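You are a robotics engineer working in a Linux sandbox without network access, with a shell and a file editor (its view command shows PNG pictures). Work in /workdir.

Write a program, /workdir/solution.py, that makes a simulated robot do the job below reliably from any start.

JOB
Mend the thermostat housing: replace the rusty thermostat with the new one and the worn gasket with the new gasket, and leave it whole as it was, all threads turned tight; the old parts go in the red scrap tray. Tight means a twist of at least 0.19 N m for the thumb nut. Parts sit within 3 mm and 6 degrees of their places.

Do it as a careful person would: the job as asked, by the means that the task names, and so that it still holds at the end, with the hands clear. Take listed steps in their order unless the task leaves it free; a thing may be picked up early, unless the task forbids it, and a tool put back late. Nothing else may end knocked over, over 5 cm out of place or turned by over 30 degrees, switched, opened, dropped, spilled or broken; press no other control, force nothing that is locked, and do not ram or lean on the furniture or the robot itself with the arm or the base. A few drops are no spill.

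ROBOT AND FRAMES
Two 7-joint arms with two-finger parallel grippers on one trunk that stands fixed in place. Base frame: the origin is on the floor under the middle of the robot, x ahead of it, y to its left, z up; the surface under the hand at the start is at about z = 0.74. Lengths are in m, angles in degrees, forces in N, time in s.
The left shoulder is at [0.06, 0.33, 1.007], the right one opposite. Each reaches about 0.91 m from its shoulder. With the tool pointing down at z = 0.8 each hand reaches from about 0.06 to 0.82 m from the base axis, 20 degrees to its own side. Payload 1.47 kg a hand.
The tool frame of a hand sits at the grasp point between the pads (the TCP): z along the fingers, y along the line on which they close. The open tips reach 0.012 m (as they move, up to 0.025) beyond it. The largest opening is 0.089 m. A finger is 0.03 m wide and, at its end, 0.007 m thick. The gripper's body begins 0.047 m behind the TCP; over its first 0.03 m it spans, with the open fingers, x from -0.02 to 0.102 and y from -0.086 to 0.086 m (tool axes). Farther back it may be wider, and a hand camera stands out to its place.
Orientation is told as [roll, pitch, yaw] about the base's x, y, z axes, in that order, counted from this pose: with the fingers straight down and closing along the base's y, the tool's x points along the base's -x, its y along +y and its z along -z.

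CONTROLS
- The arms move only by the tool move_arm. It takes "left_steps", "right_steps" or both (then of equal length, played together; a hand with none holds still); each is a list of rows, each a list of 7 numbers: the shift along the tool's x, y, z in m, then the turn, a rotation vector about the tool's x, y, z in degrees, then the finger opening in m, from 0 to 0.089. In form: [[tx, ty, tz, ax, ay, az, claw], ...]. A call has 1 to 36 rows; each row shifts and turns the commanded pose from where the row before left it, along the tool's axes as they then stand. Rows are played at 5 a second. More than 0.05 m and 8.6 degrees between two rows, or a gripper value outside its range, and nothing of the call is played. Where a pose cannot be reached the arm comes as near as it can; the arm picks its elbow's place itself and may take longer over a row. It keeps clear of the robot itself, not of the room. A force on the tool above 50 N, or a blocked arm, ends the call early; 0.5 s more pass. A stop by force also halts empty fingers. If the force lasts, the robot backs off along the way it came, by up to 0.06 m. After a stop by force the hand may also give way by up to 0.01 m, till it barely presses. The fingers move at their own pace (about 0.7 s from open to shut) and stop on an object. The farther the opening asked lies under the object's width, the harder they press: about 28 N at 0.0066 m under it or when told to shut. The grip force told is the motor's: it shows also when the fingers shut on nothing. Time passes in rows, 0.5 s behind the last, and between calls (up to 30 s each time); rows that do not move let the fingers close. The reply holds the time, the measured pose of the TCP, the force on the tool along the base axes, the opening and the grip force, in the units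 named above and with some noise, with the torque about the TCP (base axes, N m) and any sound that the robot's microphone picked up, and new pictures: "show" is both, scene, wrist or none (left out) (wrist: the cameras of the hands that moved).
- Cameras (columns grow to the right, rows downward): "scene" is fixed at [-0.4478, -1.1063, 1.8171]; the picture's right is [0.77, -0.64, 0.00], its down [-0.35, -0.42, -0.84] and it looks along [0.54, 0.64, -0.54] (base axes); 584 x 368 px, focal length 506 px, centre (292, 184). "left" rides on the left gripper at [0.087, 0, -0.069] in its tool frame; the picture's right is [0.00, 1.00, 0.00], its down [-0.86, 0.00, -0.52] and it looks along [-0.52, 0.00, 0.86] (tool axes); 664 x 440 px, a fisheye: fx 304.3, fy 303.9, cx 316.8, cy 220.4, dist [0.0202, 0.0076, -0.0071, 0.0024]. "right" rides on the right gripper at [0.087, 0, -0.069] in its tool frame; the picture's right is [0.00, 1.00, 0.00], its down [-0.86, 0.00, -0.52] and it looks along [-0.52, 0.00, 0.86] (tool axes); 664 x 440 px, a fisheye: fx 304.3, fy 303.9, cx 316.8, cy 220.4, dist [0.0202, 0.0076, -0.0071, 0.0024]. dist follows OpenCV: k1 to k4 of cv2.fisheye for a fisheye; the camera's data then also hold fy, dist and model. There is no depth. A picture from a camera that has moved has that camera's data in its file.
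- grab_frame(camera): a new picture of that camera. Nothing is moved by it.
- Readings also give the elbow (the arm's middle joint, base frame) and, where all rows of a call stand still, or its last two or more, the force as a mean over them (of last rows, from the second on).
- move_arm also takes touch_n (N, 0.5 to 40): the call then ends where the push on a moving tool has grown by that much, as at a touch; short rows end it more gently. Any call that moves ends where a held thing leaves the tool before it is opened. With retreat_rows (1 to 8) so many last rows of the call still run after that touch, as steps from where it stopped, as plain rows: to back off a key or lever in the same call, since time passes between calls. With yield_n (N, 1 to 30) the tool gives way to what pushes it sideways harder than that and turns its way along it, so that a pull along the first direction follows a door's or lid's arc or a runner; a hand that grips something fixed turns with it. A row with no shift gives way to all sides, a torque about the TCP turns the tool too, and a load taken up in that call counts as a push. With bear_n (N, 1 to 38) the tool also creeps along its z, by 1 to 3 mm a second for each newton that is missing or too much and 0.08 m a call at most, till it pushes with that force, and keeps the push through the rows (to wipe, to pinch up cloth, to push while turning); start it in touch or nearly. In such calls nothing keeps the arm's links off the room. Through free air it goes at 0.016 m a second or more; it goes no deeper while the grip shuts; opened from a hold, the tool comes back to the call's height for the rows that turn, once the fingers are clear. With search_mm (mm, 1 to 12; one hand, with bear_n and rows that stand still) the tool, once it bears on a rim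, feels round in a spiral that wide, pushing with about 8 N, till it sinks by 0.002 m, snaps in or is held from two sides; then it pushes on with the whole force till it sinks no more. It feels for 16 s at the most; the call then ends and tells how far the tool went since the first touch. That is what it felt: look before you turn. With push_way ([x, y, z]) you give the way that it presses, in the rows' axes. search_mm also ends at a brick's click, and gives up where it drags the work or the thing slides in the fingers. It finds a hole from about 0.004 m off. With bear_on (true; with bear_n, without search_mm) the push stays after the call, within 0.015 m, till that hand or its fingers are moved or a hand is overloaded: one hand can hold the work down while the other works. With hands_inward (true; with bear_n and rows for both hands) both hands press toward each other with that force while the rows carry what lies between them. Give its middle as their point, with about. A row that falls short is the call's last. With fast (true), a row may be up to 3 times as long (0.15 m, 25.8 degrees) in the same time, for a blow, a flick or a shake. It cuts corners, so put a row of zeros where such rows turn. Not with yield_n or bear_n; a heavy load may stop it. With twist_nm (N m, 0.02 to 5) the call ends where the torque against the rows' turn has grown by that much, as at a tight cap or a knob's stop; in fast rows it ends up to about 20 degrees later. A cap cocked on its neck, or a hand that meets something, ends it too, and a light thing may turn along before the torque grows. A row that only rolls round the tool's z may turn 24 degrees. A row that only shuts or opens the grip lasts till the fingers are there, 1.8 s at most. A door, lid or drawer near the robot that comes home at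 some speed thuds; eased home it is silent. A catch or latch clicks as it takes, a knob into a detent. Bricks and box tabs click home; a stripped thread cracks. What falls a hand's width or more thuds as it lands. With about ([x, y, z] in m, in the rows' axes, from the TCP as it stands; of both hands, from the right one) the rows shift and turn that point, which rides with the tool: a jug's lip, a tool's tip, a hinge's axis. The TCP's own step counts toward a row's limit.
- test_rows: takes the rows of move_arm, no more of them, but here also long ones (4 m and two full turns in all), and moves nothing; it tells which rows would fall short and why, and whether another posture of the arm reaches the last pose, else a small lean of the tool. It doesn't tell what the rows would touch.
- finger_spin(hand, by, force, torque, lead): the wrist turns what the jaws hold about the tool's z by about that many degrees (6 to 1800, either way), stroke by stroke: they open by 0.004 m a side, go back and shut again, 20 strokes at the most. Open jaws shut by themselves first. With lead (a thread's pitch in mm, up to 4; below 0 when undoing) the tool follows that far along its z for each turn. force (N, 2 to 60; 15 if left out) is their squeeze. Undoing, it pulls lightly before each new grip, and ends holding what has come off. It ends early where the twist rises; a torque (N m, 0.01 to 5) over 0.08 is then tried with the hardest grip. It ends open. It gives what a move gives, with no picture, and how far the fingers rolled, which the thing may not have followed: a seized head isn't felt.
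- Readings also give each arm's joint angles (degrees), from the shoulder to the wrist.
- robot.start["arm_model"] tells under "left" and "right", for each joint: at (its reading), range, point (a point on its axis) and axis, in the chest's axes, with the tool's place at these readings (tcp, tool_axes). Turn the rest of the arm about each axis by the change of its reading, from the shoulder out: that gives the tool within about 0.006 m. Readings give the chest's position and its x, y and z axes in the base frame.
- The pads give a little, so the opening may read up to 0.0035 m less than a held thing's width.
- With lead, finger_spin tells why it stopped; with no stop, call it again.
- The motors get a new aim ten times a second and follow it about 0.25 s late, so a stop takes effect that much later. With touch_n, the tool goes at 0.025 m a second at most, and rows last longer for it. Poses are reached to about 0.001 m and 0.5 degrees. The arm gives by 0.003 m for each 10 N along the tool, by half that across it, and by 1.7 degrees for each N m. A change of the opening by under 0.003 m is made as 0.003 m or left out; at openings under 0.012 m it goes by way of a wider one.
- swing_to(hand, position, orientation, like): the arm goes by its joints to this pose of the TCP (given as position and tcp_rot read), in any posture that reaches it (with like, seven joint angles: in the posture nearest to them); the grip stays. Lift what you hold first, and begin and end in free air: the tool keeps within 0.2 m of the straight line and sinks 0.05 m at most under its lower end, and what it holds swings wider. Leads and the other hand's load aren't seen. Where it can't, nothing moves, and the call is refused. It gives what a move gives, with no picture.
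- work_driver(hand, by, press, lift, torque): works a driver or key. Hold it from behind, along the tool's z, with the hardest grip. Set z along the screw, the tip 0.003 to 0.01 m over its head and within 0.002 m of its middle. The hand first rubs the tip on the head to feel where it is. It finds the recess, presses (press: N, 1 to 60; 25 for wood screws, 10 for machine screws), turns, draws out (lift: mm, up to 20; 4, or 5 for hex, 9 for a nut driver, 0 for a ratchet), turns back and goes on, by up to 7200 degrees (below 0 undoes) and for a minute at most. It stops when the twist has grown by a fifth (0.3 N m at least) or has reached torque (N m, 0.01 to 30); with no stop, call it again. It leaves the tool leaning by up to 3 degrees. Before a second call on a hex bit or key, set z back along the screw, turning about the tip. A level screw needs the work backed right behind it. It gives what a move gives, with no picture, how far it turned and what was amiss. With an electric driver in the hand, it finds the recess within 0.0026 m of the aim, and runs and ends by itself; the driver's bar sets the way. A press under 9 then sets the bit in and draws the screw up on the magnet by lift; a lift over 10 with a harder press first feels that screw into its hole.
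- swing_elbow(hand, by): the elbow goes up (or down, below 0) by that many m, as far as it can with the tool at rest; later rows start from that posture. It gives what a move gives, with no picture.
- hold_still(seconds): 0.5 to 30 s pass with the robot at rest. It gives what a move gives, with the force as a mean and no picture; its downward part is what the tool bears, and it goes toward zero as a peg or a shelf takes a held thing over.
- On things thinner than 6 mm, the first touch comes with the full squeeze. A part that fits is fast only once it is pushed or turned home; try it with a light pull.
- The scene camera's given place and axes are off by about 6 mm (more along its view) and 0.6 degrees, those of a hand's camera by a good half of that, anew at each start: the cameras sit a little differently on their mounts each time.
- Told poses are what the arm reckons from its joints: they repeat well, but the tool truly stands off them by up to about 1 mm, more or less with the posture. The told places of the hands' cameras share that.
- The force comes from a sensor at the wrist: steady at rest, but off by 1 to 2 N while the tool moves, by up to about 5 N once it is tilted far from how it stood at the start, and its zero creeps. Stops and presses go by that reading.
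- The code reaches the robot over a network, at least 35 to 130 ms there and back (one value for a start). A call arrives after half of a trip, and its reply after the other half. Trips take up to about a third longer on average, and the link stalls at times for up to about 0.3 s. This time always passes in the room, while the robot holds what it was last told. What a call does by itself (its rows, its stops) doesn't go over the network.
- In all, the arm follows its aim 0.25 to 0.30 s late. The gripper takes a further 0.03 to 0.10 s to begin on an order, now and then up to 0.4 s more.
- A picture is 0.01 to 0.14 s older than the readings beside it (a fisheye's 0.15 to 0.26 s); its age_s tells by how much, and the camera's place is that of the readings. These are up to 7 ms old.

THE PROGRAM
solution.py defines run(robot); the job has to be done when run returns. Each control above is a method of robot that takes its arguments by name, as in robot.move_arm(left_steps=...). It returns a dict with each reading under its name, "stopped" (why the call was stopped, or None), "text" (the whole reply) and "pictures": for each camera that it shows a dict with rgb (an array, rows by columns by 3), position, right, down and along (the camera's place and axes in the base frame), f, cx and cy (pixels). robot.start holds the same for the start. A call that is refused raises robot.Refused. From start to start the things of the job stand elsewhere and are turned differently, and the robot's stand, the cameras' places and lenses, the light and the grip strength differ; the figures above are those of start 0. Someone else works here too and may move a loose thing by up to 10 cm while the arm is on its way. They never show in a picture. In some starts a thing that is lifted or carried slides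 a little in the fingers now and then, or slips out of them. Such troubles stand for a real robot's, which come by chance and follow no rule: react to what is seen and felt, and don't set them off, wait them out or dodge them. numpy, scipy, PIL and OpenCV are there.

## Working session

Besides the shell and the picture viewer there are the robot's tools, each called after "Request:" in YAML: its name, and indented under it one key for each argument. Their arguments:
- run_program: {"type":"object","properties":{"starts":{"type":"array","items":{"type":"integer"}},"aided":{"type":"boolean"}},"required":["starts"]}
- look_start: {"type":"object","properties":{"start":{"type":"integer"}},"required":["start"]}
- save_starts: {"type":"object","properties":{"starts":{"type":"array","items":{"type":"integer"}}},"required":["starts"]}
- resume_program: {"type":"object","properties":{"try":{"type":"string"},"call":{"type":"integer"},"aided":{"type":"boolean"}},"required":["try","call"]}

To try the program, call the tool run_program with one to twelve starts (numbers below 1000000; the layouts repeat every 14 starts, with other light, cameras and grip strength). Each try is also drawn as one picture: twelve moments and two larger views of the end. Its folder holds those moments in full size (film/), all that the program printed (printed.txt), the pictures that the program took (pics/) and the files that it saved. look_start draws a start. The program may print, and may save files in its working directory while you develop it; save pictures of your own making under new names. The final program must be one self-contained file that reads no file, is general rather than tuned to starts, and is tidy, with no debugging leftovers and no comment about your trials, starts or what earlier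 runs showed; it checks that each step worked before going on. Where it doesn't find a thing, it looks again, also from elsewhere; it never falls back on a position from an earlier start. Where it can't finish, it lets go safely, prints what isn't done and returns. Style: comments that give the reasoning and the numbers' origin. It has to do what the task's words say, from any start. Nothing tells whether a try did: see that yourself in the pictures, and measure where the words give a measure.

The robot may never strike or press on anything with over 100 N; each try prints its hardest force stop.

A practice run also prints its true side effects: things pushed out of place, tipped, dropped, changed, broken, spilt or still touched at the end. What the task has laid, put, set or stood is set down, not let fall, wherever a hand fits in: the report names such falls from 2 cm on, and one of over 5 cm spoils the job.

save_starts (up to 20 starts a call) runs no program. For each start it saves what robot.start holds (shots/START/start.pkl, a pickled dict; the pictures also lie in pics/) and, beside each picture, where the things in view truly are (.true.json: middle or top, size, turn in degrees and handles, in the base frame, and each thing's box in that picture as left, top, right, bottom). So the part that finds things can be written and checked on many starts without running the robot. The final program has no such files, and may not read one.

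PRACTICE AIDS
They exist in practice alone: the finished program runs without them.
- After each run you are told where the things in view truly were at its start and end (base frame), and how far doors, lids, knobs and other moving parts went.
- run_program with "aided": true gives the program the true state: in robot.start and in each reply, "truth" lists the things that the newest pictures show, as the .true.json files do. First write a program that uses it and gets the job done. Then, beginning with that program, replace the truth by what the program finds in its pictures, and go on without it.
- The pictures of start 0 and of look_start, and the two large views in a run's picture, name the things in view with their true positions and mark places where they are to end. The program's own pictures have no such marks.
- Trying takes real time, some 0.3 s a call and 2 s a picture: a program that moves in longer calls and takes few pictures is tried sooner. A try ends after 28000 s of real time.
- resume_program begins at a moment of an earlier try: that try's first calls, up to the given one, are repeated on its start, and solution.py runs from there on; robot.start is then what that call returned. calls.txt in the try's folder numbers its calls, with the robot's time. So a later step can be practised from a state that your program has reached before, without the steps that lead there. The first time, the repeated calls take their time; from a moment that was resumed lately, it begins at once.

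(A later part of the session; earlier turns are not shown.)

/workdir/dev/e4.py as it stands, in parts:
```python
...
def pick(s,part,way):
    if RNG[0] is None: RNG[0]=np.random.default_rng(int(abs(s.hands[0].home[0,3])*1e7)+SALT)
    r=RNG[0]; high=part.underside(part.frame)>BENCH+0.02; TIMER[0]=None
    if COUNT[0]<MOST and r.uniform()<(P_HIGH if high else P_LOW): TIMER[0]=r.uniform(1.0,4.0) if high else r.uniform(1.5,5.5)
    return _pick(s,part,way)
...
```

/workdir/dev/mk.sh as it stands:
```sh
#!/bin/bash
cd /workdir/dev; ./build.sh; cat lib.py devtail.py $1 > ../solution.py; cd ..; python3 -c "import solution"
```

```bash
cd /workdir; cat dev/src/00_head* dev/src/10_shapes* dev/src/15_models* dev/src/17_gripper*
```

```text
from collections import namedtuple
from contextlib import suppress
from functools import lru_cache, partial
from itertools import islice

import cv2
import numpy as np
from scipy.spatial import ConvexHull
from scipy.spatial.transform import Rotation

MM = 0.001
BENCH = 0.74  # height of the bench top, from the job's description
X, Y, Z = np.eye(3)


class Trouble(Exception):
    """A step that could not be done; the text says why."""


class Mishap(Trouble):
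    """A step that went wrong in a way that another try may mend."""


# ---------------------------------------------------------------------------
# Poses: 4 x 4 matrices, lengths in m, angles in degrees
# ---------------------------------------------------------------------------

def unit(v):
    return v / (np.linalg.norm(v, axis=-1, keepdims=True) + 1e-12)


def turn(vector):
    return Rotation.from_rotvec(vector, degrees=True).as_matrix()


def turn_vector(matrix):
    return Rotation.from_matrix(matrix).as_rotvec(degrees=True)


def pose(place=(0, 0, 0), axes=None):
    result = np.eye(4)
    result[:3, 3] = place
    if axes is not None:
        result[:3, :3] = axes
    return result


def inverse(frame):
    return pose(-frame[:3, :3].T @ frame[:3, 3], frame[:3, :3].T)


def carry_points(frame, points):
    return points @ frame[:3, :3].T + frame[:3, 3]


def shifted(frame, by):
    return pose(frame[:3, 3] + by, frame[:3, :3])


def angle_between(a, b):
    return np.degrees(np.arctan2(np.linalg.norm(np.cross(a, b)), np.dot(a, b)))


def swing_between(a, b):
    """The rotation vector of the shortest turn that takes direction a to b."""
    return unit(np.cross(a, b)) * angle_between(a, b)


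def nudged(frame, change, about):
    """frame shifted by change[:3] and turned by change[3:], along and about the axes of `about`."""
    return about @ pose(change[:3], turn(change[3:])) @ inverse(about) @ frame


def spun(yaw, place=(0, 0, 0)):
    return pose(place, turn(Z * yaw))


def apart(frame, other):
    """How far two poses differ, in m and in degrees."""
    return np.linalg.norm((frame - other)[:3, 3]), np.linalg.norm(turn_vector(frame[:3, :3].T @ other[:3, :3]))


def tilt_of(frame):
    return angle_between(frame[:3, 2], Z)


def low_side(frame):
    """Toward which side a pose is tilted, as a yaw in its own axes."""
    return np.degrees(np.arctan2(-frame[2, 1], -frame[2, 0]))


# ---------------------------------------------------------------------------
# Shapes: every thing is a few convex pieces, given in mm
# ---------------------------------------------------------------------------

def ring(radius, x=0.0, y=0.0, corners=32):
    a = np.arange(corners) * 2 * np.pi / corners
    return np.column_stack([x + radius * np.cos(a), y + radius * np.sin(a)])


def level(outline, z):
    return np.column_stack([outline, np.full(len(outline), z)])


def prism(outline, low, high):
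    return np.vstack([level(outline, low), level(outline, high)])


def box(xs, ys, zs):
    return np.array([(x, y, z) for x in xs for y in ys for z in zs], float)


def rounded(half_x, half_y, radius):
    return np.vstack([ring(radius, sx * (half_x - radius), sy * (half_y - radius), 16)
                      for sx in (-1, 1) for sy in (-1, 1)])


class Piece:
    """The convex hull of some points, less round holes (x, y, radius) along z.

    A piece without a colour is only roughly known: it hides things and is kept
    clear of, but its edges are not looked for."""

    def __init__(self, points, colour=None, holes=()):
        self.points = np.asarray(points, float) * MM
        self.colour = colour
        self.holes = np.array(holes, float).reshape(-1, 3) * MM
        self.hull = ConvexHull(self.points)
        self.planes = np.unique(self.hull.equations.round(7), axis=0)
        self.middle = (self.points.min(0) + self.points.max(0)) / 2
        self.radius = np.linalg.norm(self.points - self.middle, axis=1).max()

    def gap(self, points):
        """How far points lie outside (never overrated); below 0 inside."""
        return (points @ self.planes[:, :3].T + self.planes[:, 3]).max(1)

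    def hides(self, points, eye):
        """Which of the points this piece covers as seen from eye."""
        ray = eye - points
        near = np.linalg.norm(np.cross(unit(ray), self.middle - points), axis=1) < self.radius
        start, ray = points[near], ray[near]
        # 0.1 mm of slack keeps a point on the surface from hiding itself.
        depth = start @ self.planes[:, :3].T + self.planes[:, 3] + 0.1 * MM
        rate = ray @ self.planes[:, :3].T
        reach = -depth / np.where(np.abs(rate) < 1e-12, 1e-12, rate)
        enter = np.where(rate <= -1e-12, reach, 0).max(1, initial=0)
        leave = np.where(rate > -1e-12, reach, 1).min(1, initial=1)
        hit = enter < leave
        for x, y, radius in self.holes:
            ends = [start[:, :2] + t[:, None] * ray[:, :2] - (x, y) for t in (enter, leave)]
            hit &= np.maximum(*(np.linalg.norm(e, axis=1) for e in ends)) > radius + 0.1 * MM
        near[near] = hit
        return near

    def edges(self, step):
        """Rows of: point on an edge, its direction, the normals of its two faces, length."""
        rows = []
        normals = self.hull.equations[:, :3]
        for face, neighbours in enumerate(self.hull.neighbors):
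            for corner, other in enumerate(neighbours):
                if other > face and normals[face] @ normals[other] < 0.9999:
                    a, b = self.points[np.delete(self.hull.simplices[face], corner)]
                    length = np.linalg.norm(b - a)
                    count = max(1, round(length / step))
                    rows += [[*(a + (b - a) * (k + 0.5) / count), *unit(b - a),
                              *normals[face], *normals[other], length / count] for k in range(count)]
        for x, y, radius in self.holes:
            count = max(16, round(2 * np.pi * radius / step))
            for out in level(ring(1, corners=count), 0):
                for z, side in ((self.points[:, 2].min(), -1), (self.points[:, 2].max(), 1)):
                    rows.append([*((x, y, z) + radius * out), *np.cross(Z, out),
                                 *(side * Z), *-out, 2 * np.pi * radius / count])
        return np.array(rows)


# Edge points that a camera sees, in the thing's frame. out points across the
# edge, away from the thing; rim marks the edges with background behind them.
Edges = namedtuple("Edges", "point out length colour rim")


def pick_edges(edges, which):
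    return Edges(*(field[which] for field in edges))


class Shape:
    def __init__(self, pieces, step=2.5, creases=True):
        self.pieces, self.creases = pieces, creases
        self.points = np.vstack([piece.points for piece in pieces])
        self.middle = (self.points.min(0) + self.points.max(0)) / 2
        self.radius = np.linalg.norm(self.points - self.middle, axis=1).max()
        self.wire = np.vstack([self.points] + [piece.edges(6 * MM)[:, :3] for piece in pieces])
        rows, colours = [np.zeros((0, 13))], []
        for piece in pieces:
            if piece.colour:
                found = piece.edges(step * MM)
                # Where pieces of one colour join there is no edge to be seen.
                for other in pieces:
                    if other is not piece and other.colour == piece.colour:
                        found = found[other.gap(found[:, :3]) > 0.05 * MM]
                rows.append(found)
                colours += [piece.colour] * len(found)
        self.rows, self.colours = np.vstack(rows), np.array(colours)

    def gap(self, points):
        """How near the nearest of the points comes; more than 3 cm is told as 3 cm."""
        near = points[np.linalg.norm(points - self.middle, axis=1) < self.radius + 0.03]
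        return min(piece.gap(near).min(initial=0.03) for piece in self.pieces)

    def hides(self, points, eye):
        return np.any([piece.hides(points, eye) for piece in self.pieces], axis=0)

    def seen_from(self, eye):
        point, along, one, two = (self.rows[:, k:k + 3] for k in (0, 3, 6, 9))
        sight = eye - point
        facing = [(normal * sight).sum(1) > 0 for normal in (one, two)]
        rim = facing[0] != facing[1]
        # Faces that meet at over 30 degrees make a crease; the rest are facets of a curve.
        shown = rim | (facing[0] & facing[1] & ((one * two).sum(1) < 0.87) & self.creases)
        shown[shown] = ~self.hides(point[shown], eye)
        out = unit(np.cross(along, sight))
        out *= np.where((out * (one + two)).sum(1) < 0, -1, 1)[:, None]
        length = self.rows[:, 12] * np.linalg.norm(np.cross(along, unit(sight)), axis=1)
        return pick_edges(Edges(point, out, length, self.colours, rim), shown)


def clearance(shape, frame, others):
    """The least gap to others, a list of (shape, frame). Where convex pieces meet, an edge of one enters the other."""
    gaps = [0.03]
    for other, where in others:
        into = inverse(where) @ frame
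        if np.linalg.norm(carry_points(into, shape.middle) - other.middle) < shape.radius + other.radius + 0.03:
            gaps += [other.gap(carry_points(into, shape.wire)), shape.gap(carry_points(inverse(into), other.wire))]
    return min(gaps)


# The sizes below were measured in pictures of the hand cameras. The housing's
# origin is on the bench under its bore, a part's in the middle of its underside;
# in place, all have the housing's axes: studs along y, spout toward x.
STUD = 54


def flange(inset=0.0):
    return np.vstack([ring(38 - inset, corners=48), ring(15 - inset, 0, STUD), ring(15 - inset, 0, -STUD)])


def lathe(*steps):
    return np.vstack([level(ring(radius, corners=48), z) for radius, z in steps])


def pipe(radius, stations, colour):
    """A bent pipe through stations (x, z, lean from upright)."""
    circles = [level(ring(radius), 0) @ turn(Y * lean).T + (x, 0, z) for x, z, lean in stations]
    return [Piece(np.vstack(pair), colour) for pair in zip(circles, circles[1:])]


def gasket_shape(colour):
    holes = [(0, STUD, 5), (0, -STUD, 5), (0, 0, 25.3)]
    return Shape([Piece(prism(flange(0.4), 0, 3.6), colour, holes)]
                 + [Piece(box((s * near, s * 55.6), (-8.7, 8.7), (0, high)), colour)
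                    for s in (-1, 1) for near, high in ((30, 3.6), (47.2, 11.3))])


def thermostat_shape(metal, dome):
    return Shape([Piece(lathe((26.1, 26.4), (26.9, 27.8), (26.1, 29.2)), metal),
                  Piece(lathe((17.1, 29.2), (13, 32.5), (7, 34.5)), dome),
                  Piece(np.vstack([box((-6, 6), (-21, 21), (29.3,)), box((-6, 6), (-11, 11), (46.4,))]), metal),
                  Piece(prism(np.vstack([ring(14), [(x, y) for x in (-15.7, 15.7) for y in (-5, 5)]]), 3.3, 26.4), metal),
                  Piece(prism(ring(6.5, corners=16), 0, 3.3), dome)], step=1.5)


HOUSING = Shape(
    [Piece(prism(rounded(62.2, 105.2, 8.8), 0, 7.1), "black"),
     Piece(prism(flange(), 52, 63.2), "grey", [(0, 0, 28)]),
     Piece(prism(ring(34), 7, 60)),
     Piece(box((-5, 5), (-64, 64), (7, 52))),
     Piece(box((-65, 65), (-12, 12), (18, 42)))]
    + [Piece(prism(ring(3.7, 0, y, 16), 63.2, 86), "grey") for y in (-STUD, STUD)]
    + [Piece(prism(ring(10, x, y, 12), 7, 15)) for x in (-48, 48) for y in (-91, 91)], step=3)
OUTLET = Shape([Piece(prism(flange(), 0.5, 8.7), "grey", [(0, STUD, 4.9), (0, -STUD, 4.9)]),
                Piece(lathe((29.2, 8.7), (29.2, 17), (27, 25), (17, 33)))]
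               + pipe(17, [(0, 25, 0), (0, 47, 0), (3, 53.8, 47), (34.5, 83, 47)], "grey"))
NUT = Shape([Piece(prism(ring(9), 0, 20.8), "brass"), Piece(prism(ring(12.8), 20.8, 30.5), "black")], step=1.5)
TRAY = Shape([Piece(np.vstack([level(rounded(107, 72, 12), 0), level(rounded(110, 75, 12), 23)]), "red")], step=8)
TRAY_WALLS = Shape([Piece(box((s * 107, s * 110), (-75, 75), (0, 24))) for s in (-1, 1)]
                   + [Piece(box((-110, 110), (s * 72, s * 75), (0, 24))) for s in (-1, 1)])
# The leaflet is a tent card that leans back; its origin is the middle of its front edge.
LEAFLET = Shape([Piece(np.vstack([box((0, 187), (-210, 210), (4,)), box((146,), (-210, 210), (262,))]),
                       "grey")], step=10)


def finger_tip(opening):
    """How far the tips reach beyond the TCP: 12 mm when open, 25 mm when shut, along an arc."""
    return np.interp(opening, (0, 0.02, 0.035, 0.06, 0.075, 0.089), (0.025, 0.025, 0.024, 0.0205, 0.017, 0.012))


def finger_boxes(opening):
    """Corners of the fingers and their links in the tool frame."""
    tip, half = finger_tip(opening) / MM, opening / 2 / MM
    # From the tip back: half width, thickness, and the stretch that has them.
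    stretches = ((15, 7, 0, 18), (15, 11, 18, 38), (19, 19, 38, 55), (19, 34, 55, 72))
    return [box((-x, x), (side * half, side * (half + thick)), (tip - near, tip - far)) * MM
            for side in (-1, 1) for x, thick, near, far in stretches]


# Behind the fingers, as one hand's camera sees the other hand: the body, the finger links,
# a box on its back, the camera on its stalk, and the wrist with its bulge to any side.
BODY = Shape([Piece(np.vstack([box((-22, 28), (-52, 52), (-45,)), box((-37, 37), (-52, 52), (-150,))])),
              Piece(box((-14, 14), (-88, 88), (-47, -92))),
              Piece(box((-58, -30), (-20, 20), (-78, -122))),
              Piece(np.vstack([box((70, 104), (-20, 20), (-50, -98)), box((35,), (-6, 6), (-128,))])),
              Piece(np.vstack([level(ring(55, corners=12), -150), prism(ring(115, corners=12), -270, -220),
                               level(ring(55, corners=12), -300)]))])


@lru_cache
def gripper(opening):
    return Shape([Piece(corners / MM) for corners in finger_boxes(opening)] + BODY.pieces)


def open_fingers():
    """The outline of the wide open fingers: blade, pad, and the links that hide the rest."""
    pieces = []
    for s in (-1, 1):
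        pieces += [Piece(box((-16.06, 16.06), (s * 45, s * 51.35), (10, -26)), "black"),
                   Piece(box((-13.77, 13.77), (s * 44, s * 45), (10.55, -26)), "black"),
                   Piece(box((-20, 20), (s * 50, s * 64), (-4, -60))),
                   Piece(box((-20, 20), (s * 43, s * 64), (-23, -60)))]
    return Shape(pieces, step=1, creases=False)


FINGERS = open_fingers()
```

```bash
cd /workdir; sed -i 's/s.hands\[0\].home/s.hands[0].arm.home/' dev/e4.py; dev/mk.sh e4.py; cat dev/src/20_view* dev/src/25_fit* dev/src/30_hand*
```

```text
# ---------------------------------------------------------------------------
# Pictures
# ---------------------------------------------------------------------------

def ramp(value, low, high):
    return np.clip((value - low) / (high - low), 0, 1)


def sample(image, pixels):
    """The image's values at pixels (any shape, last axis column and row)."""
    flat = pixels.reshape(-1, 2).astype(np.float32)
    grid = np.resize(flat, (len(flat) // 1024 + 1, 1024, 2))
    values = cv2.remap(image, grid, None, cv2.INTER_LINEAR, borderMode=cv2.BORDER_REPLICATE)
    return values.reshape(-1, *image.shape[2:])[:len(flat)].reshape(pixels.shape[:-1] + image.shape[2:])


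class Mount:
    """How a camera sits on its mount, as a correction to its told pose."""

    def __init__(self, picture, tool):
        self.place = carry_points(inverse(tool), np.array(picture["position"]))
        self.change = np.zeros(6)


class View:
    """A picture of a hand's camera."""

    def __init__(self, picture, mount, tool, opening):
        self.picture, self.mount, self.tool = picture, mount, tool
        axes = np.array([picture["right"], picture["down"], picture["along"]], float).T
        # The place is reckoned from the TCP's reading, as that is what moves are aimed by.
        self.told = pose(carry_points(tool, mount.place), Rotation.from_matrix(axes).as_matrix())
        self.rgb = cv2.GaussianBlur(picture["rgb"].astype(np.float32), (0, 0), 0.8)
        self.clear = self.find_clear(opening)
        self.colours = self.find_colours()
        # Square roots of brightness: the grain is then about as strong in dark as in light.
        self.tone = np.sqrt(self.rgb)
        # Without the display gamma of 2.2, blur leaves an edge in its place.
        self.light = cv2.GaussianBlur(picture["rgb"].astype(np.float32) ** 2.2, (0, 0), 0.6)

    def camera(self):
        return nudged(self.told, self.mount.change, self.told)

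    def project(self, points):
        """Pixels of points of the base frame, by OpenCV's fisheye model."""
        x, y, z = np.moveaxis(carry_points(inverse(self.camera()), points), -1, 0)
        radius = np.hypot(x, y) + 1e-12
        angle = np.arctan2(radius, z)
        k, square = self.picture["dist"], np.minimum(angle, 1.3) ** 2
        bent = angle * (1 + square * (k[0] + square * (k[1] + square * (k[2] + square * k[3])))) / radius
        return np.stack([self.picture["cx"] + self.picture["f"] * bent * x,
                         self.picture["cy"] + self.picture["fy"] * bent * y], -1)

    def pixel_size(self, point):
        return np.linalg.norm(point - self.told[:3, 3]) / self.picture["f"]

    def find_clear(self, opening):
        """1 where neither the lens's black rim nor the gripper is in the picture."""
        rows, columns = self.rgb.shape[:2]
        clear = np.zeros((rows, columns), np.float32)
        cv2.circle(clear, (round(self.picture["cx"]), round(self.picture["cy"])), round(1.08 * self.picture["f"]), 1, -1)
        clear[:3], clear[-50:], clear[:, :3], clear[:, -3:] = 0, 0, 0, 0
        for corners in [] if opening is None else finger_boxes(opening):
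            pixels = self.project(carry_points(self.tool, corners)).round().astype(np.int32)
            cv2.fillConvexPoly(clear, cv2.convexHull(pixels), 0)
        return cv2.erode(clear, np.ones((9, 9)))

    def find_colours(self):
        """For each colour, a map of how much the pixels look like it (0 to 1).

        Light and colour cast differ between cameras, so all is judged against the
        green of the bench, which fills most of any picture. Logarithms of ratios
        stay the same in a shadow; the 10 added tames the grain of dark pixels."""
        red, green, blue = np.moveaxis(np.log(self.rgb + 10), -1, 0)
        warm, cold, light = red - green, blue - green, (red + green + blue) / 3
        bench = (self.clear > 0) & (warm + cold < -0.25) & (cold < 0.1) & (warm < 0)
        if not bench.any():
            raise Trouble("the bench is not in the picture")
        for _ in range(2):
            middle = [np.median(channel[bench]) for channel in (warm, cold, light)]
            bench = (self.clear > 0) & (np.hypot(warm - middle[0], cold - middle[1]) < 0.12)
        warm, cold, light = warm - middle[0], cold - middle[1], light - middle[2]
        # Measured (warm, cold): grey things (0.18, 0.16), the new gasket (-0.23, 0.52),
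        # the tray (1.1, 0.1), brass (0.45, -0.45), wood (0.4, -0.16), rust (0.3 to 0.55, 0).
        thing = np.maximum(ramp(np.hypot(warm, cold), 0.10, 0.20), ramp(-light, 0.8, 1.1))
        grey = thing * ramp(np.hypot(warm - 0.18, cold - 0.16), 0.24, 0.14)
        red = ramp(warm, 0.7, 0.95)
        return {"bench": 1 - thing, "ground": np.maximum(1 - thing, red), "grey": grey, "red": red,
                "black": grey * ramp(light, 0.0, -0.3),
                "blue": ramp(cold - warm, 0.25, 0.55),
                "brass": ramp(-cold, 0.15, 0.35),
                "rust": thing * (1 - red) * ramp(warm - cold, 0.1, 0.25) * ramp(light, 0.0, -0.3)}


# ---------------------------------------------------------------------------
# Finding a shape in pictures
# ---------------------------------------------------------------------------

RANDOM = np.random.default_rng(0)


def spread_of(across, up, tilt, yaw):
    """How far off a pose may be (mm, mm, degrees, degrees), as three shifts and three turns."""
    return np.array([across * MM, across * MM, up * MM, tilt, tilt, yaw]) + 1e-9


def hidden(points, view, covers):
    """Which points lie behind one of covers, a list of (shape, frame)."""
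    result = np.zeros(len(points), bool)
    for shape, frame in covers:
        back = inverse(frame)
        result |= shape.hides(carry_points(back, points), carry_points(back, view.camera()[:3, 3]))
    return result


def visible_edges(shape, frame, view, covers=(), most=400):
    edges = shape.seen_from(carry_points(inverse(frame), view.camera()[:3, 3]))
    shown = np.flatnonzero(~hidden(carry_points(frame, edges.point), view, covers))
    return pick_edges(edges, RANDOM.permutation(shown)[:most])


def likeness(view, edges, frames, across):
    """For each of frames, how well the picture shows the edges there (at best near 1).

    It compares the places that lie `across` to either side of each edge: the inner
    one should have the piece's colour, the outer one not, and at least they should
    differ. Each colour counts alike, so that a small brass sleeve is missed as much
    as a big black head."""
    if not len(edges.point):
        return np.zeros(len(frames))
    step = max(across, 1.5 * view.pixel_size(carry_points(frames[0], edges.point[0])))
    inner, outer = (view.project((edges.point + side * step * edges.out) @ frames[:, :3, :3].transpose(0, 2, 1)
                                 + frames[:, None, :3, 3]) for side in (-1, 1))
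    weight = sample(view.clear, (inner + outer) / 2) * edges.length
    differ = ramp(np.linalg.norm(sample(view.tone, inner) - sample(view.tone, outer), axis=-1), 0.3, 2)

    def mean(values, which):
        # What is mostly out of sight counts for less.
        return (values * weight[:, which]).sum(1) / np.maximum(weight[:, which].sum(1), 0.5 * edges.length[which].sum())

    scores = []
    for colour in sorted(set(edges.colour[edges.rim])):
        which = edges.rim & (edges.colour == colour)
        inside, outside = (sample(view.colours[colour], pixels[:, which]) for pixels in (inner, outer))
        scores.append(mean(inside * (1 - outside), which))
    return 0.7 * np.mean(scores or [0], axis=0) + 0.3 * mean(differ, slice(None))


def scan(shape, colour, rests, view, xs, ys, covers=(), most=4):
    """The likeliest poses of a shape within the ranges xs and ys, by trying a whole grid.

    rests are the poses that it may have at the origin of the bench."""
    step = shape.radius / 7
    spots = np.stack(np.meshgrid(np.arange(*xs, step), np.arange(*ys, step), [BENCH]), -1).reshape(-1, 3)
    height = Z * np.mean([carry_points(rest, shape.middle)[2] for rest in rests])
    # Only spots are tried that show the colour and have some bare bench or tray round them.
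    for name, probes, share in ((colour, level(np.vstack([ring(0.25, corners=5), ring(0.55, corners=9)]), 0), 0.1),
                                ("ground", level(ring(1.15, corners=12), 0), 0.2)):
        pixels = view.project(spots[:, None] + probes * shape.radius + height * (name == colour))
        spots = spots[(sample(view.colours[name], pixels) * sample(view.clear, pixels)).mean(1) > share]
    spots = spots[~hidden(spots + height, view, covers)]
    # Within a tile the shape is seen from much the same side, so its edges are worked out once.
    tiles = np.floor(spots[:, :2] / max(0.15, 2 * shape.radius)) @ (1, 1000)
    found = []
    for tile in np.unique(tiles):
        for rest in rests:
            frames = np.tile(rest, ((tiles == tile).sum(), 1, 1))
            frames[:, :3, 3] += spots[tiles == tile]
            edges = visible_edges(shape, frames[len(frames) // 2], view, most=80)
            score = likeness(view, edges, frames, 0.6 * step)
            found += [(score[k], frames[k]) for k in np.argsort(-score)[:3]]
    best = []
    for _, frame in sorted(found, key=lambda pair: -pair[0]):
        gaps = [np.linalg.norm(carry_points(frame - other, shape.points), axis=1).mean() for other in best]
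        if len(best) < most and min(gaps, default=1) > 0.4 * shape.radius:
            best.append(frame)
    return best


def settle(shape, frame, views, spread, covers=(), about=None, rounds=10):
    """The pose near frame that looks best, by a random search that narrows down.

    The spread counts in the axes of `about`, or else in the base's at the shape's middle."""
    about = pose(carry_points(frame, shape.middle)) if about is None else about
    edges = [visible_edges(shape, frame, view, covers, 160) for view in views]
    middle, scatter = np.zeros(6), np.eye(6)
    for _ in range(rounds):
        tries = RANDOM.multivariate_normal(middle, scatter, 200)
        tries[0] = middle
        changes = tries * spread
        frames = np.tile(np.eye(4), (len(tries), 1, 1))
        frames[:, :3, :3] = turn(changes[:, 3:])
        frames[:, :3, 3] = changes[:, :3]
        frames = about @ frames @ inverse(about) @ frame
        across = min(np.std(changes[:, :3], axis=0).max() / 2, shape.radius / 12)
        score = np.mean([likeness(v, e, frames, across) for v, e in zip(views, edges)], axis=0)
        best = tries[np.argsort(0.003 * (tries ** 2).sum(1) - score)[:20]]
        middle, scatter = best.mean(0), 0.3 * scatter + np.cov(best.T)
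    return nudged(frame, middle * spread, about)


Match = namedtuple("Match", "point pixel normal weight length")


def match_edges(shape, frame, view, covers, reach):
    """Look up to reach pixels to both sides of each edge for the true one."""
    edges = visible_edges(shape, frame, view, covers)
    pixels = view.project(carry_points(frame, edges.point))
    normal = view.project(carry_points(frame, edges.point + 0.2 * MM * edges.out)) - pixels
    length = edges.length * np.linalg.norm(normal, axis=1) / (0.2 * MM)
    normal = unit(normal)
    offsets = np.arange(-reach - 1, reach + 1.1, 0.5)
    line = pixels[:, None] + offsets[:, None] * normal[:, None]
    tangent = normal[:, None, ::-1] * (1, -1)
    profile = np.mean([sample(view.light, line + k * tangent) for k in (-1, 0, 1)], axis=0)
    # Scaled so that a step counts as it would in view.tone.
    profile *= 0.23 * (profile.mean(1, keepdims=True) + 1) ** -0.77
    slope = np.linalg.norm(profile[:, 2:] - profile[:, :-2], axis=2)
    offsets, rows = offsets[2:-2], np.arange(len(pixels))
    peaks = slope[:, 1:-1] * (slope[:, 1:-1] >= np.maximum(slope[:, :-2], slope[:, 2:]))
    # Of two edges, the nearer is taken unless the other is much sharper.
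    at = np.argmax(np.sqrt(peaks) * np.exp(-(offsets / reach) ** 2), axis=1)
    before, top, after = (slope[rows, at + k] for k in range(3))
    offset = offsets[at] + 0.25 * np.clip((after - before) / (2 * top - before - after + 1e-6), -1, 1)
    found = pixels + offset[:, None] * normal
    # A crease within 4 pixels of a rim would be mistaken for it.
    to_rim = pixels[:, None] - pixels[edges.rim]
    crowded = (np.abs((to_rim * normal[:, None]).sum(2)) < 4) & (np.linalg.norm(to_rim, axis=2) < 7)
    usable = np.minimum(length, 6) * (sample(view.clear, found) > 0.99) * (edges.rim | ~crowded.any(1))
    return Match(edges.point, found, normal, usable * ramp(peaks[rows, at], 0.15, 0.6), usable)


# quality is the share of the edges that lie within a pixel of a true one, and
# likeness how well the colours agree.
Fit = namedtuple("Fit", "frame quality likeness")
# The cameras are off by a good half of 6 mm and 0.6 degrees, more along their view.
MOUNT_SPREAD = spread_of(2, 5, 0.25, 0.25)


def refine(shape, frame, views, spread, covers=(), about=None, reaches=(3, 2, 1.5), finger_views=()):
    """Fit the edges to a fraction of a pixel.

    With finger_views, pictures of the open fingers, the camera's mount is fitted too."""
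    about = pose(carry_points(frame, shape.middle)) if about is None else about
    mount = finger_views[0].mount if finger_views else None
    unknown = np.concatenate([np.zeros(6), mount.change / MOUNT_SPREAD if mount else []])

    def sightings(values):
        if mount:
            mount.change = values[6:] * MOUNT_SPREAD
        where = nudged(frame, values[:6] * spread, about)
        return [(shape, where, view, covers) for view in views] + [(FINGERS, v.tool, v, ()) for v in finger_views]

    def misses(values):
        return np.concatenate([((view.project(carry_points(where, match.point)) - match.pixel) * match.normal).sum(1)
                               for (_, where, view, _), match in zip(sightings(values), matches)])

    for reach in reaches:
        matches = [match_edges(*sighting, reach) for sighting in sightings(unknown)]
        weight = np.concatenate([match.weight for match in matches])
        miss = misses(unknown)
        rates = np.array([(misses(unknown + nudge) - miss) / 0.001 for nudge in 0.001 * np.eye(len(unknown))]).T
        step = np.zeros(len(unknown))
        for _ in range(4):
            # Neighbouring errors are alike, so 20 pixels of edge count as one measurement
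            # good to 0.3 pixels. A stray match counts less the farther off it is.
            trust = weight / 20 / 0.3 ** 2 / (1 + ((miss + rates @ step) / (0.5 * reach)) ** 2) ** 2
            step = -np.linalg.solve((rates.T * trust) @ rates + np.eye(len(step)), (rates.T * trust) @ miss + unknown)
        unknown = unknown + step
    quality = (weight * (np.abs(misses(unknown)) < 1)).sum() / (sum(match.length.sum() for match in matches) + 20)
    fitted = nudged(frame, unknown[:6] * spread, about)
    alike = [likeness(view, visible_edges(shape, fitted, view, covers), fitted[None], MM)[0] for view in views]
    return Fit(fitted, quality, max(alike, default=0))


def align_camera(view):
    """Correct a camera's mount by where it shows its own open fingers; gives the fit's quality."""
    view.mount.change = np.zeros(6)
    seen = settle(FINGERS, view.tool, [view], spread_of(4, 6, 0, 0), about=view.tool, rounds=14)
    view.mount.change[:3] = view.told[:3, :3].T @ (view.tool - seen)[:3, 3]
    return refine(FINGERS, view.tool, [], spread_of(0, 0, 0, 0), reaches=(4, 3, 2, 1.5), finger_views=[view]).quality


# ---------------------------------------------------------------------------
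# The arms
# ---------------------------------------------------------------------------

DOWN = np.diag([-1.0, 1.0, -1.0])  # the tool's axes at roll, pitch and yaw 0
WIDE, SHUT = 0.089, 0.0
STILL = np.zeros(6)


def tool_down(place, yaw):
    return pose(place, turn(Z * yaw) @ DOWN)


def backed(tool, by):
    return shifted(tool, -by * tool[:3, 2])


def lifted(tool, by):
    """The tool moved as straight up as it can go along its pads."""
    return shifted(tool, by * unit(Z - tool[2, 1] * tool[:3, 1]))


class Arm:
    """The joints of one arm, from robot.start["arm_model"]."""

    def __init__(self, start, name):
        model = start["arm_model"][name]
        self.side = 1 if name == "left" else -1
        chest = pose(start["chest position"], np.array(start["chest axes"]).T)
        self.at, self.range = np.array(model["at"]), np.array(model["range"])
        self.points = carry_points(chest, np.array(model["point"]))
        self.axes = unit(np.array(model["axis"]) @ chest[:3, :3].T)
        self.home = chest @ pose(model["tcp"], Rotation.from_matrix(np.array(model["tool_axes"]).T).as_matrix())
        self.shoulder = self.points[0]

    def chain(self, joints):
        """The tool's pose at these joint angles, and each joint's point and axis."""
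        moved, points, axes = np.eye(4), [], []
        for point, axis, spin in zip(self.points, self.axes, turn(self.axes * (joints - self.at)[:, None])):
            points.append(carry_points(moved, point))
            axes.append(moved[:3, :3] @ axis)
            moved = moved @ pose(point - spin @ point, spin)
        return moved @ self.home, np.array(points), np.array(axes)

    def posture(self, tool, spare=1):
        """Joint angles for a tool pose with the elbow up, or None if out of reach.

        The third joint sets the elbow. It is turned aside only where the last joint
        would otherwise stand at its stop. Plans keep some reach to spare, as things
        turn out to be a little off; the move itself (spare 0) may use it up."""
        out = tool[:3, 3] - 0.247 * tool[:3, 2] - self.shoulder  # the wrist is 0.247 m behind the TCP
        if not 0.27 + 0.03 * spare < np.linalg.norm(out) < 0.73:
            return None
        heading = np.degrees(np.arctan2(out[1], out[0]))
        wound = np.degrees(np.arctan2(-out @ tool[:3, 1], -out @ tool[:3, 0])) % 360 - 180
        free = [0, 1, 3, 4, 5, 6]
        for elbow in (0, 25, -25):
            joints = np.array([-self.side * heading, 20, elbow, 90, 0, 70, self.side * wound])
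            for _ in range(15):
                now, points, axes = self.chain(joints)
                miss = np.r_[tool[:3, 3] - now[:3, 3], np.radians(turn_vector(tool[:3, :3] @ now[:3, :3].T))]
                if np.abs(miss).max() < 1e-4:
                    break
                rates = np.hstack([np.cross(axes, now[:3, 3] - points), axes])[free].T
                step = np.degrees(np.linalg.lstsq(rates, miss, rcond=None)[0])
                joints[free] += step / max(1, np.abs(step).max() / 25)
            else:
                return None
            joints[6] = (joints[6] + 180) % 360 - 180
            # The elbow is straight near 25 degrees and the wrist at 0: both are stayed away from.
            if joints[3] < 34 + 5 * spare or joints[5] < 7 + 8 * spare:
                return None
            if np.all((joints > self.range[:, 0] + 4) & (joints < self.range[:, 1] - 4)):
                return joints
        return None

    def roll_room(self, joints, way):
        """How far the tool can roll (way 1 screws in, -1 out) till the last joint is 17 degrees off its stop."""
        if joints is None:
            return -np.inf
        tool, _, axes = self.chain(joints)
        return self.range[6, 1] - 17 - way * np.sign(axes[6] @ tool[:3, 2]) * joints[6]


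class Hand:
    """One arm in motion. It keeps track of the commanded pose, from which all rows count."""

    def __init__(self, robot, name, readings):
        self.robot, self.name, self.readings = robot, name, readings
        self.arm = Arm(robot.start, name)
        self.mount = Mount(robot.start["pictures"][name], self.tool())
        self.aim = self.tool()
        self.opening = WIDE
        self.part = self.grip = self.held = None  # what it holds, how, and its pose in the tool's frame
        self.housing = None  # where this arm reckons the housing to be; the arms differ by up to 1 mm

    def read(self, what):
        return np.array(self.readings[f"{self.name}_{what}"], float)

    def tool(self):
        axes = Rotation.from_euler("xyz", self.read("tcp_rot"), degrees=True).as_matrix()
        return pose(self.read("position"), axes @ DOWN)

    def call(self, control, **options):
        """Any control; True if it was stopped early. It keeps up with where a held part is."""
        try:
            reply = getattr(self.robot, control)(**options)
        except self.robot.Refused as refusal:
            self.aim = self.tool()
            raise Mishap(f"a move was refused ({refusal})") from None
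        self.readings.update(reply)
        if reply["stopped"]:
            self.aim = self.tool()
        if self.part:
            self.part.frame = self.tool() @ self.held
            if not self.gripping():
                part, self.part, self.aim = self.part, None, self.tool()
                part.lose()
                raise Mishap("it slipped out of the fingers")
        return bool(reply["stopped"])

    def gripping(self):
        """The pads give by up to 3.5 mm; empty jaws go on to the opening asked."""
        return abs(self.read("width") - self.grip.width) < 5 * MM

    def play(self, rows, **options):
        """Play rows (shift, turn and, if it differs from the present one, opening); True if stopped early."""
        steps = [[float(value) for value in (*row, self.opening)[:7]] for row in rows]
        for first in range(0, len(steps), 36):
            for row in steps[first:first + 36]:
                self.aim = self.aim @ pose(row[:3], turn(row[3:6]))
            if self.call("move_arm", **{f"{self.name}_steps": steps[first:first + 36]}, **options):
                return True
        return False

    def set_opening(self, opening):
        if opening != self.opening:
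            self.opening = opening
            self.play([STILL])

    def rows_to(self, goal, step=0.02):
        change = inverse(self.aim) @ goal
        shift, spin = change[:3, 3], turn_vector(change[:3, :3])
        count = max(1, int(np.ceil(max(np.linalg.norm(shift) / step, np.linalg.norm(spin) / 8))))
        return [(*(turn(-spin * k / count) @ shift / count), *(spin / count)) for k in range(count)]

    def go(self, goal):
        if self.play(self.rows_to(goal)):
            raise Mishap("the hand met something")

    def feel(self, by, step, touch):
        """Shift in rows of `step` until the push has grown by `touch` N; True at a touch."""
        return self.play(self.rows_to(shifted(self.aim, by), step), touch_n=touch)

    def home_in(self, goal):
        """Take out the last millimetre. The joints stick and slip, so 70 % is corrected at a time."""
        self.play(self.rows_to(goal) + [STILL])
        for _ in range(3):
            tool = self.tool()
            miss, spin = (goal - tool)[:3, 3], turn_vector(goal[:3, :3] @ tool[:3, :3].T)
            if np.linalg.norm(miss[:2]) < 0.3 * MM and np.linalg.norm(spin) < 0.3:
                break
            self.play(self.rows_to(nudged(self.aim, 0.7 * np.r_[miss, spin], pose(tool[:3, 3]))) + [STILL])

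    def swing(self, goal, joints):
        angles = Rotation.from_matrix(goal[:3, :3] @ DOWN).as_euler("xyz", degrees=True)
        stopped = self.call("swing_to", hand=self.name, position=goal[:3, 3].tolist(),
                            orientation=angles.tolist(), like=joints.tolist())
        if stopped:
            raise Mishap("the arm was stopped on its way")
        self.aim = goal

    def roll_room(self, way):
        return self.arm.roll_room(self.read("joint angles"), way)

    def look(self):
        """A picture. It is up to 0.26 s old, so the arm first gets time to come to rest."""
        self.play([STILL], show="wrist")
        return self.view(self.read("width"))

    def view(self, opening):
        return View(self.readings["pictures"][self.name], self.mount, self.tool(), opening)


def roll_rows(angle, pitch=0.0):
    """Rows that roll the tool, at most 24 degrees each, and follow a thread."""
    count = max(1, int(np.ceil(abs(angle) / 24)))
    return [(0, 0, pitch * angle / count / 360, 0, 0, angle / count)] * count
```

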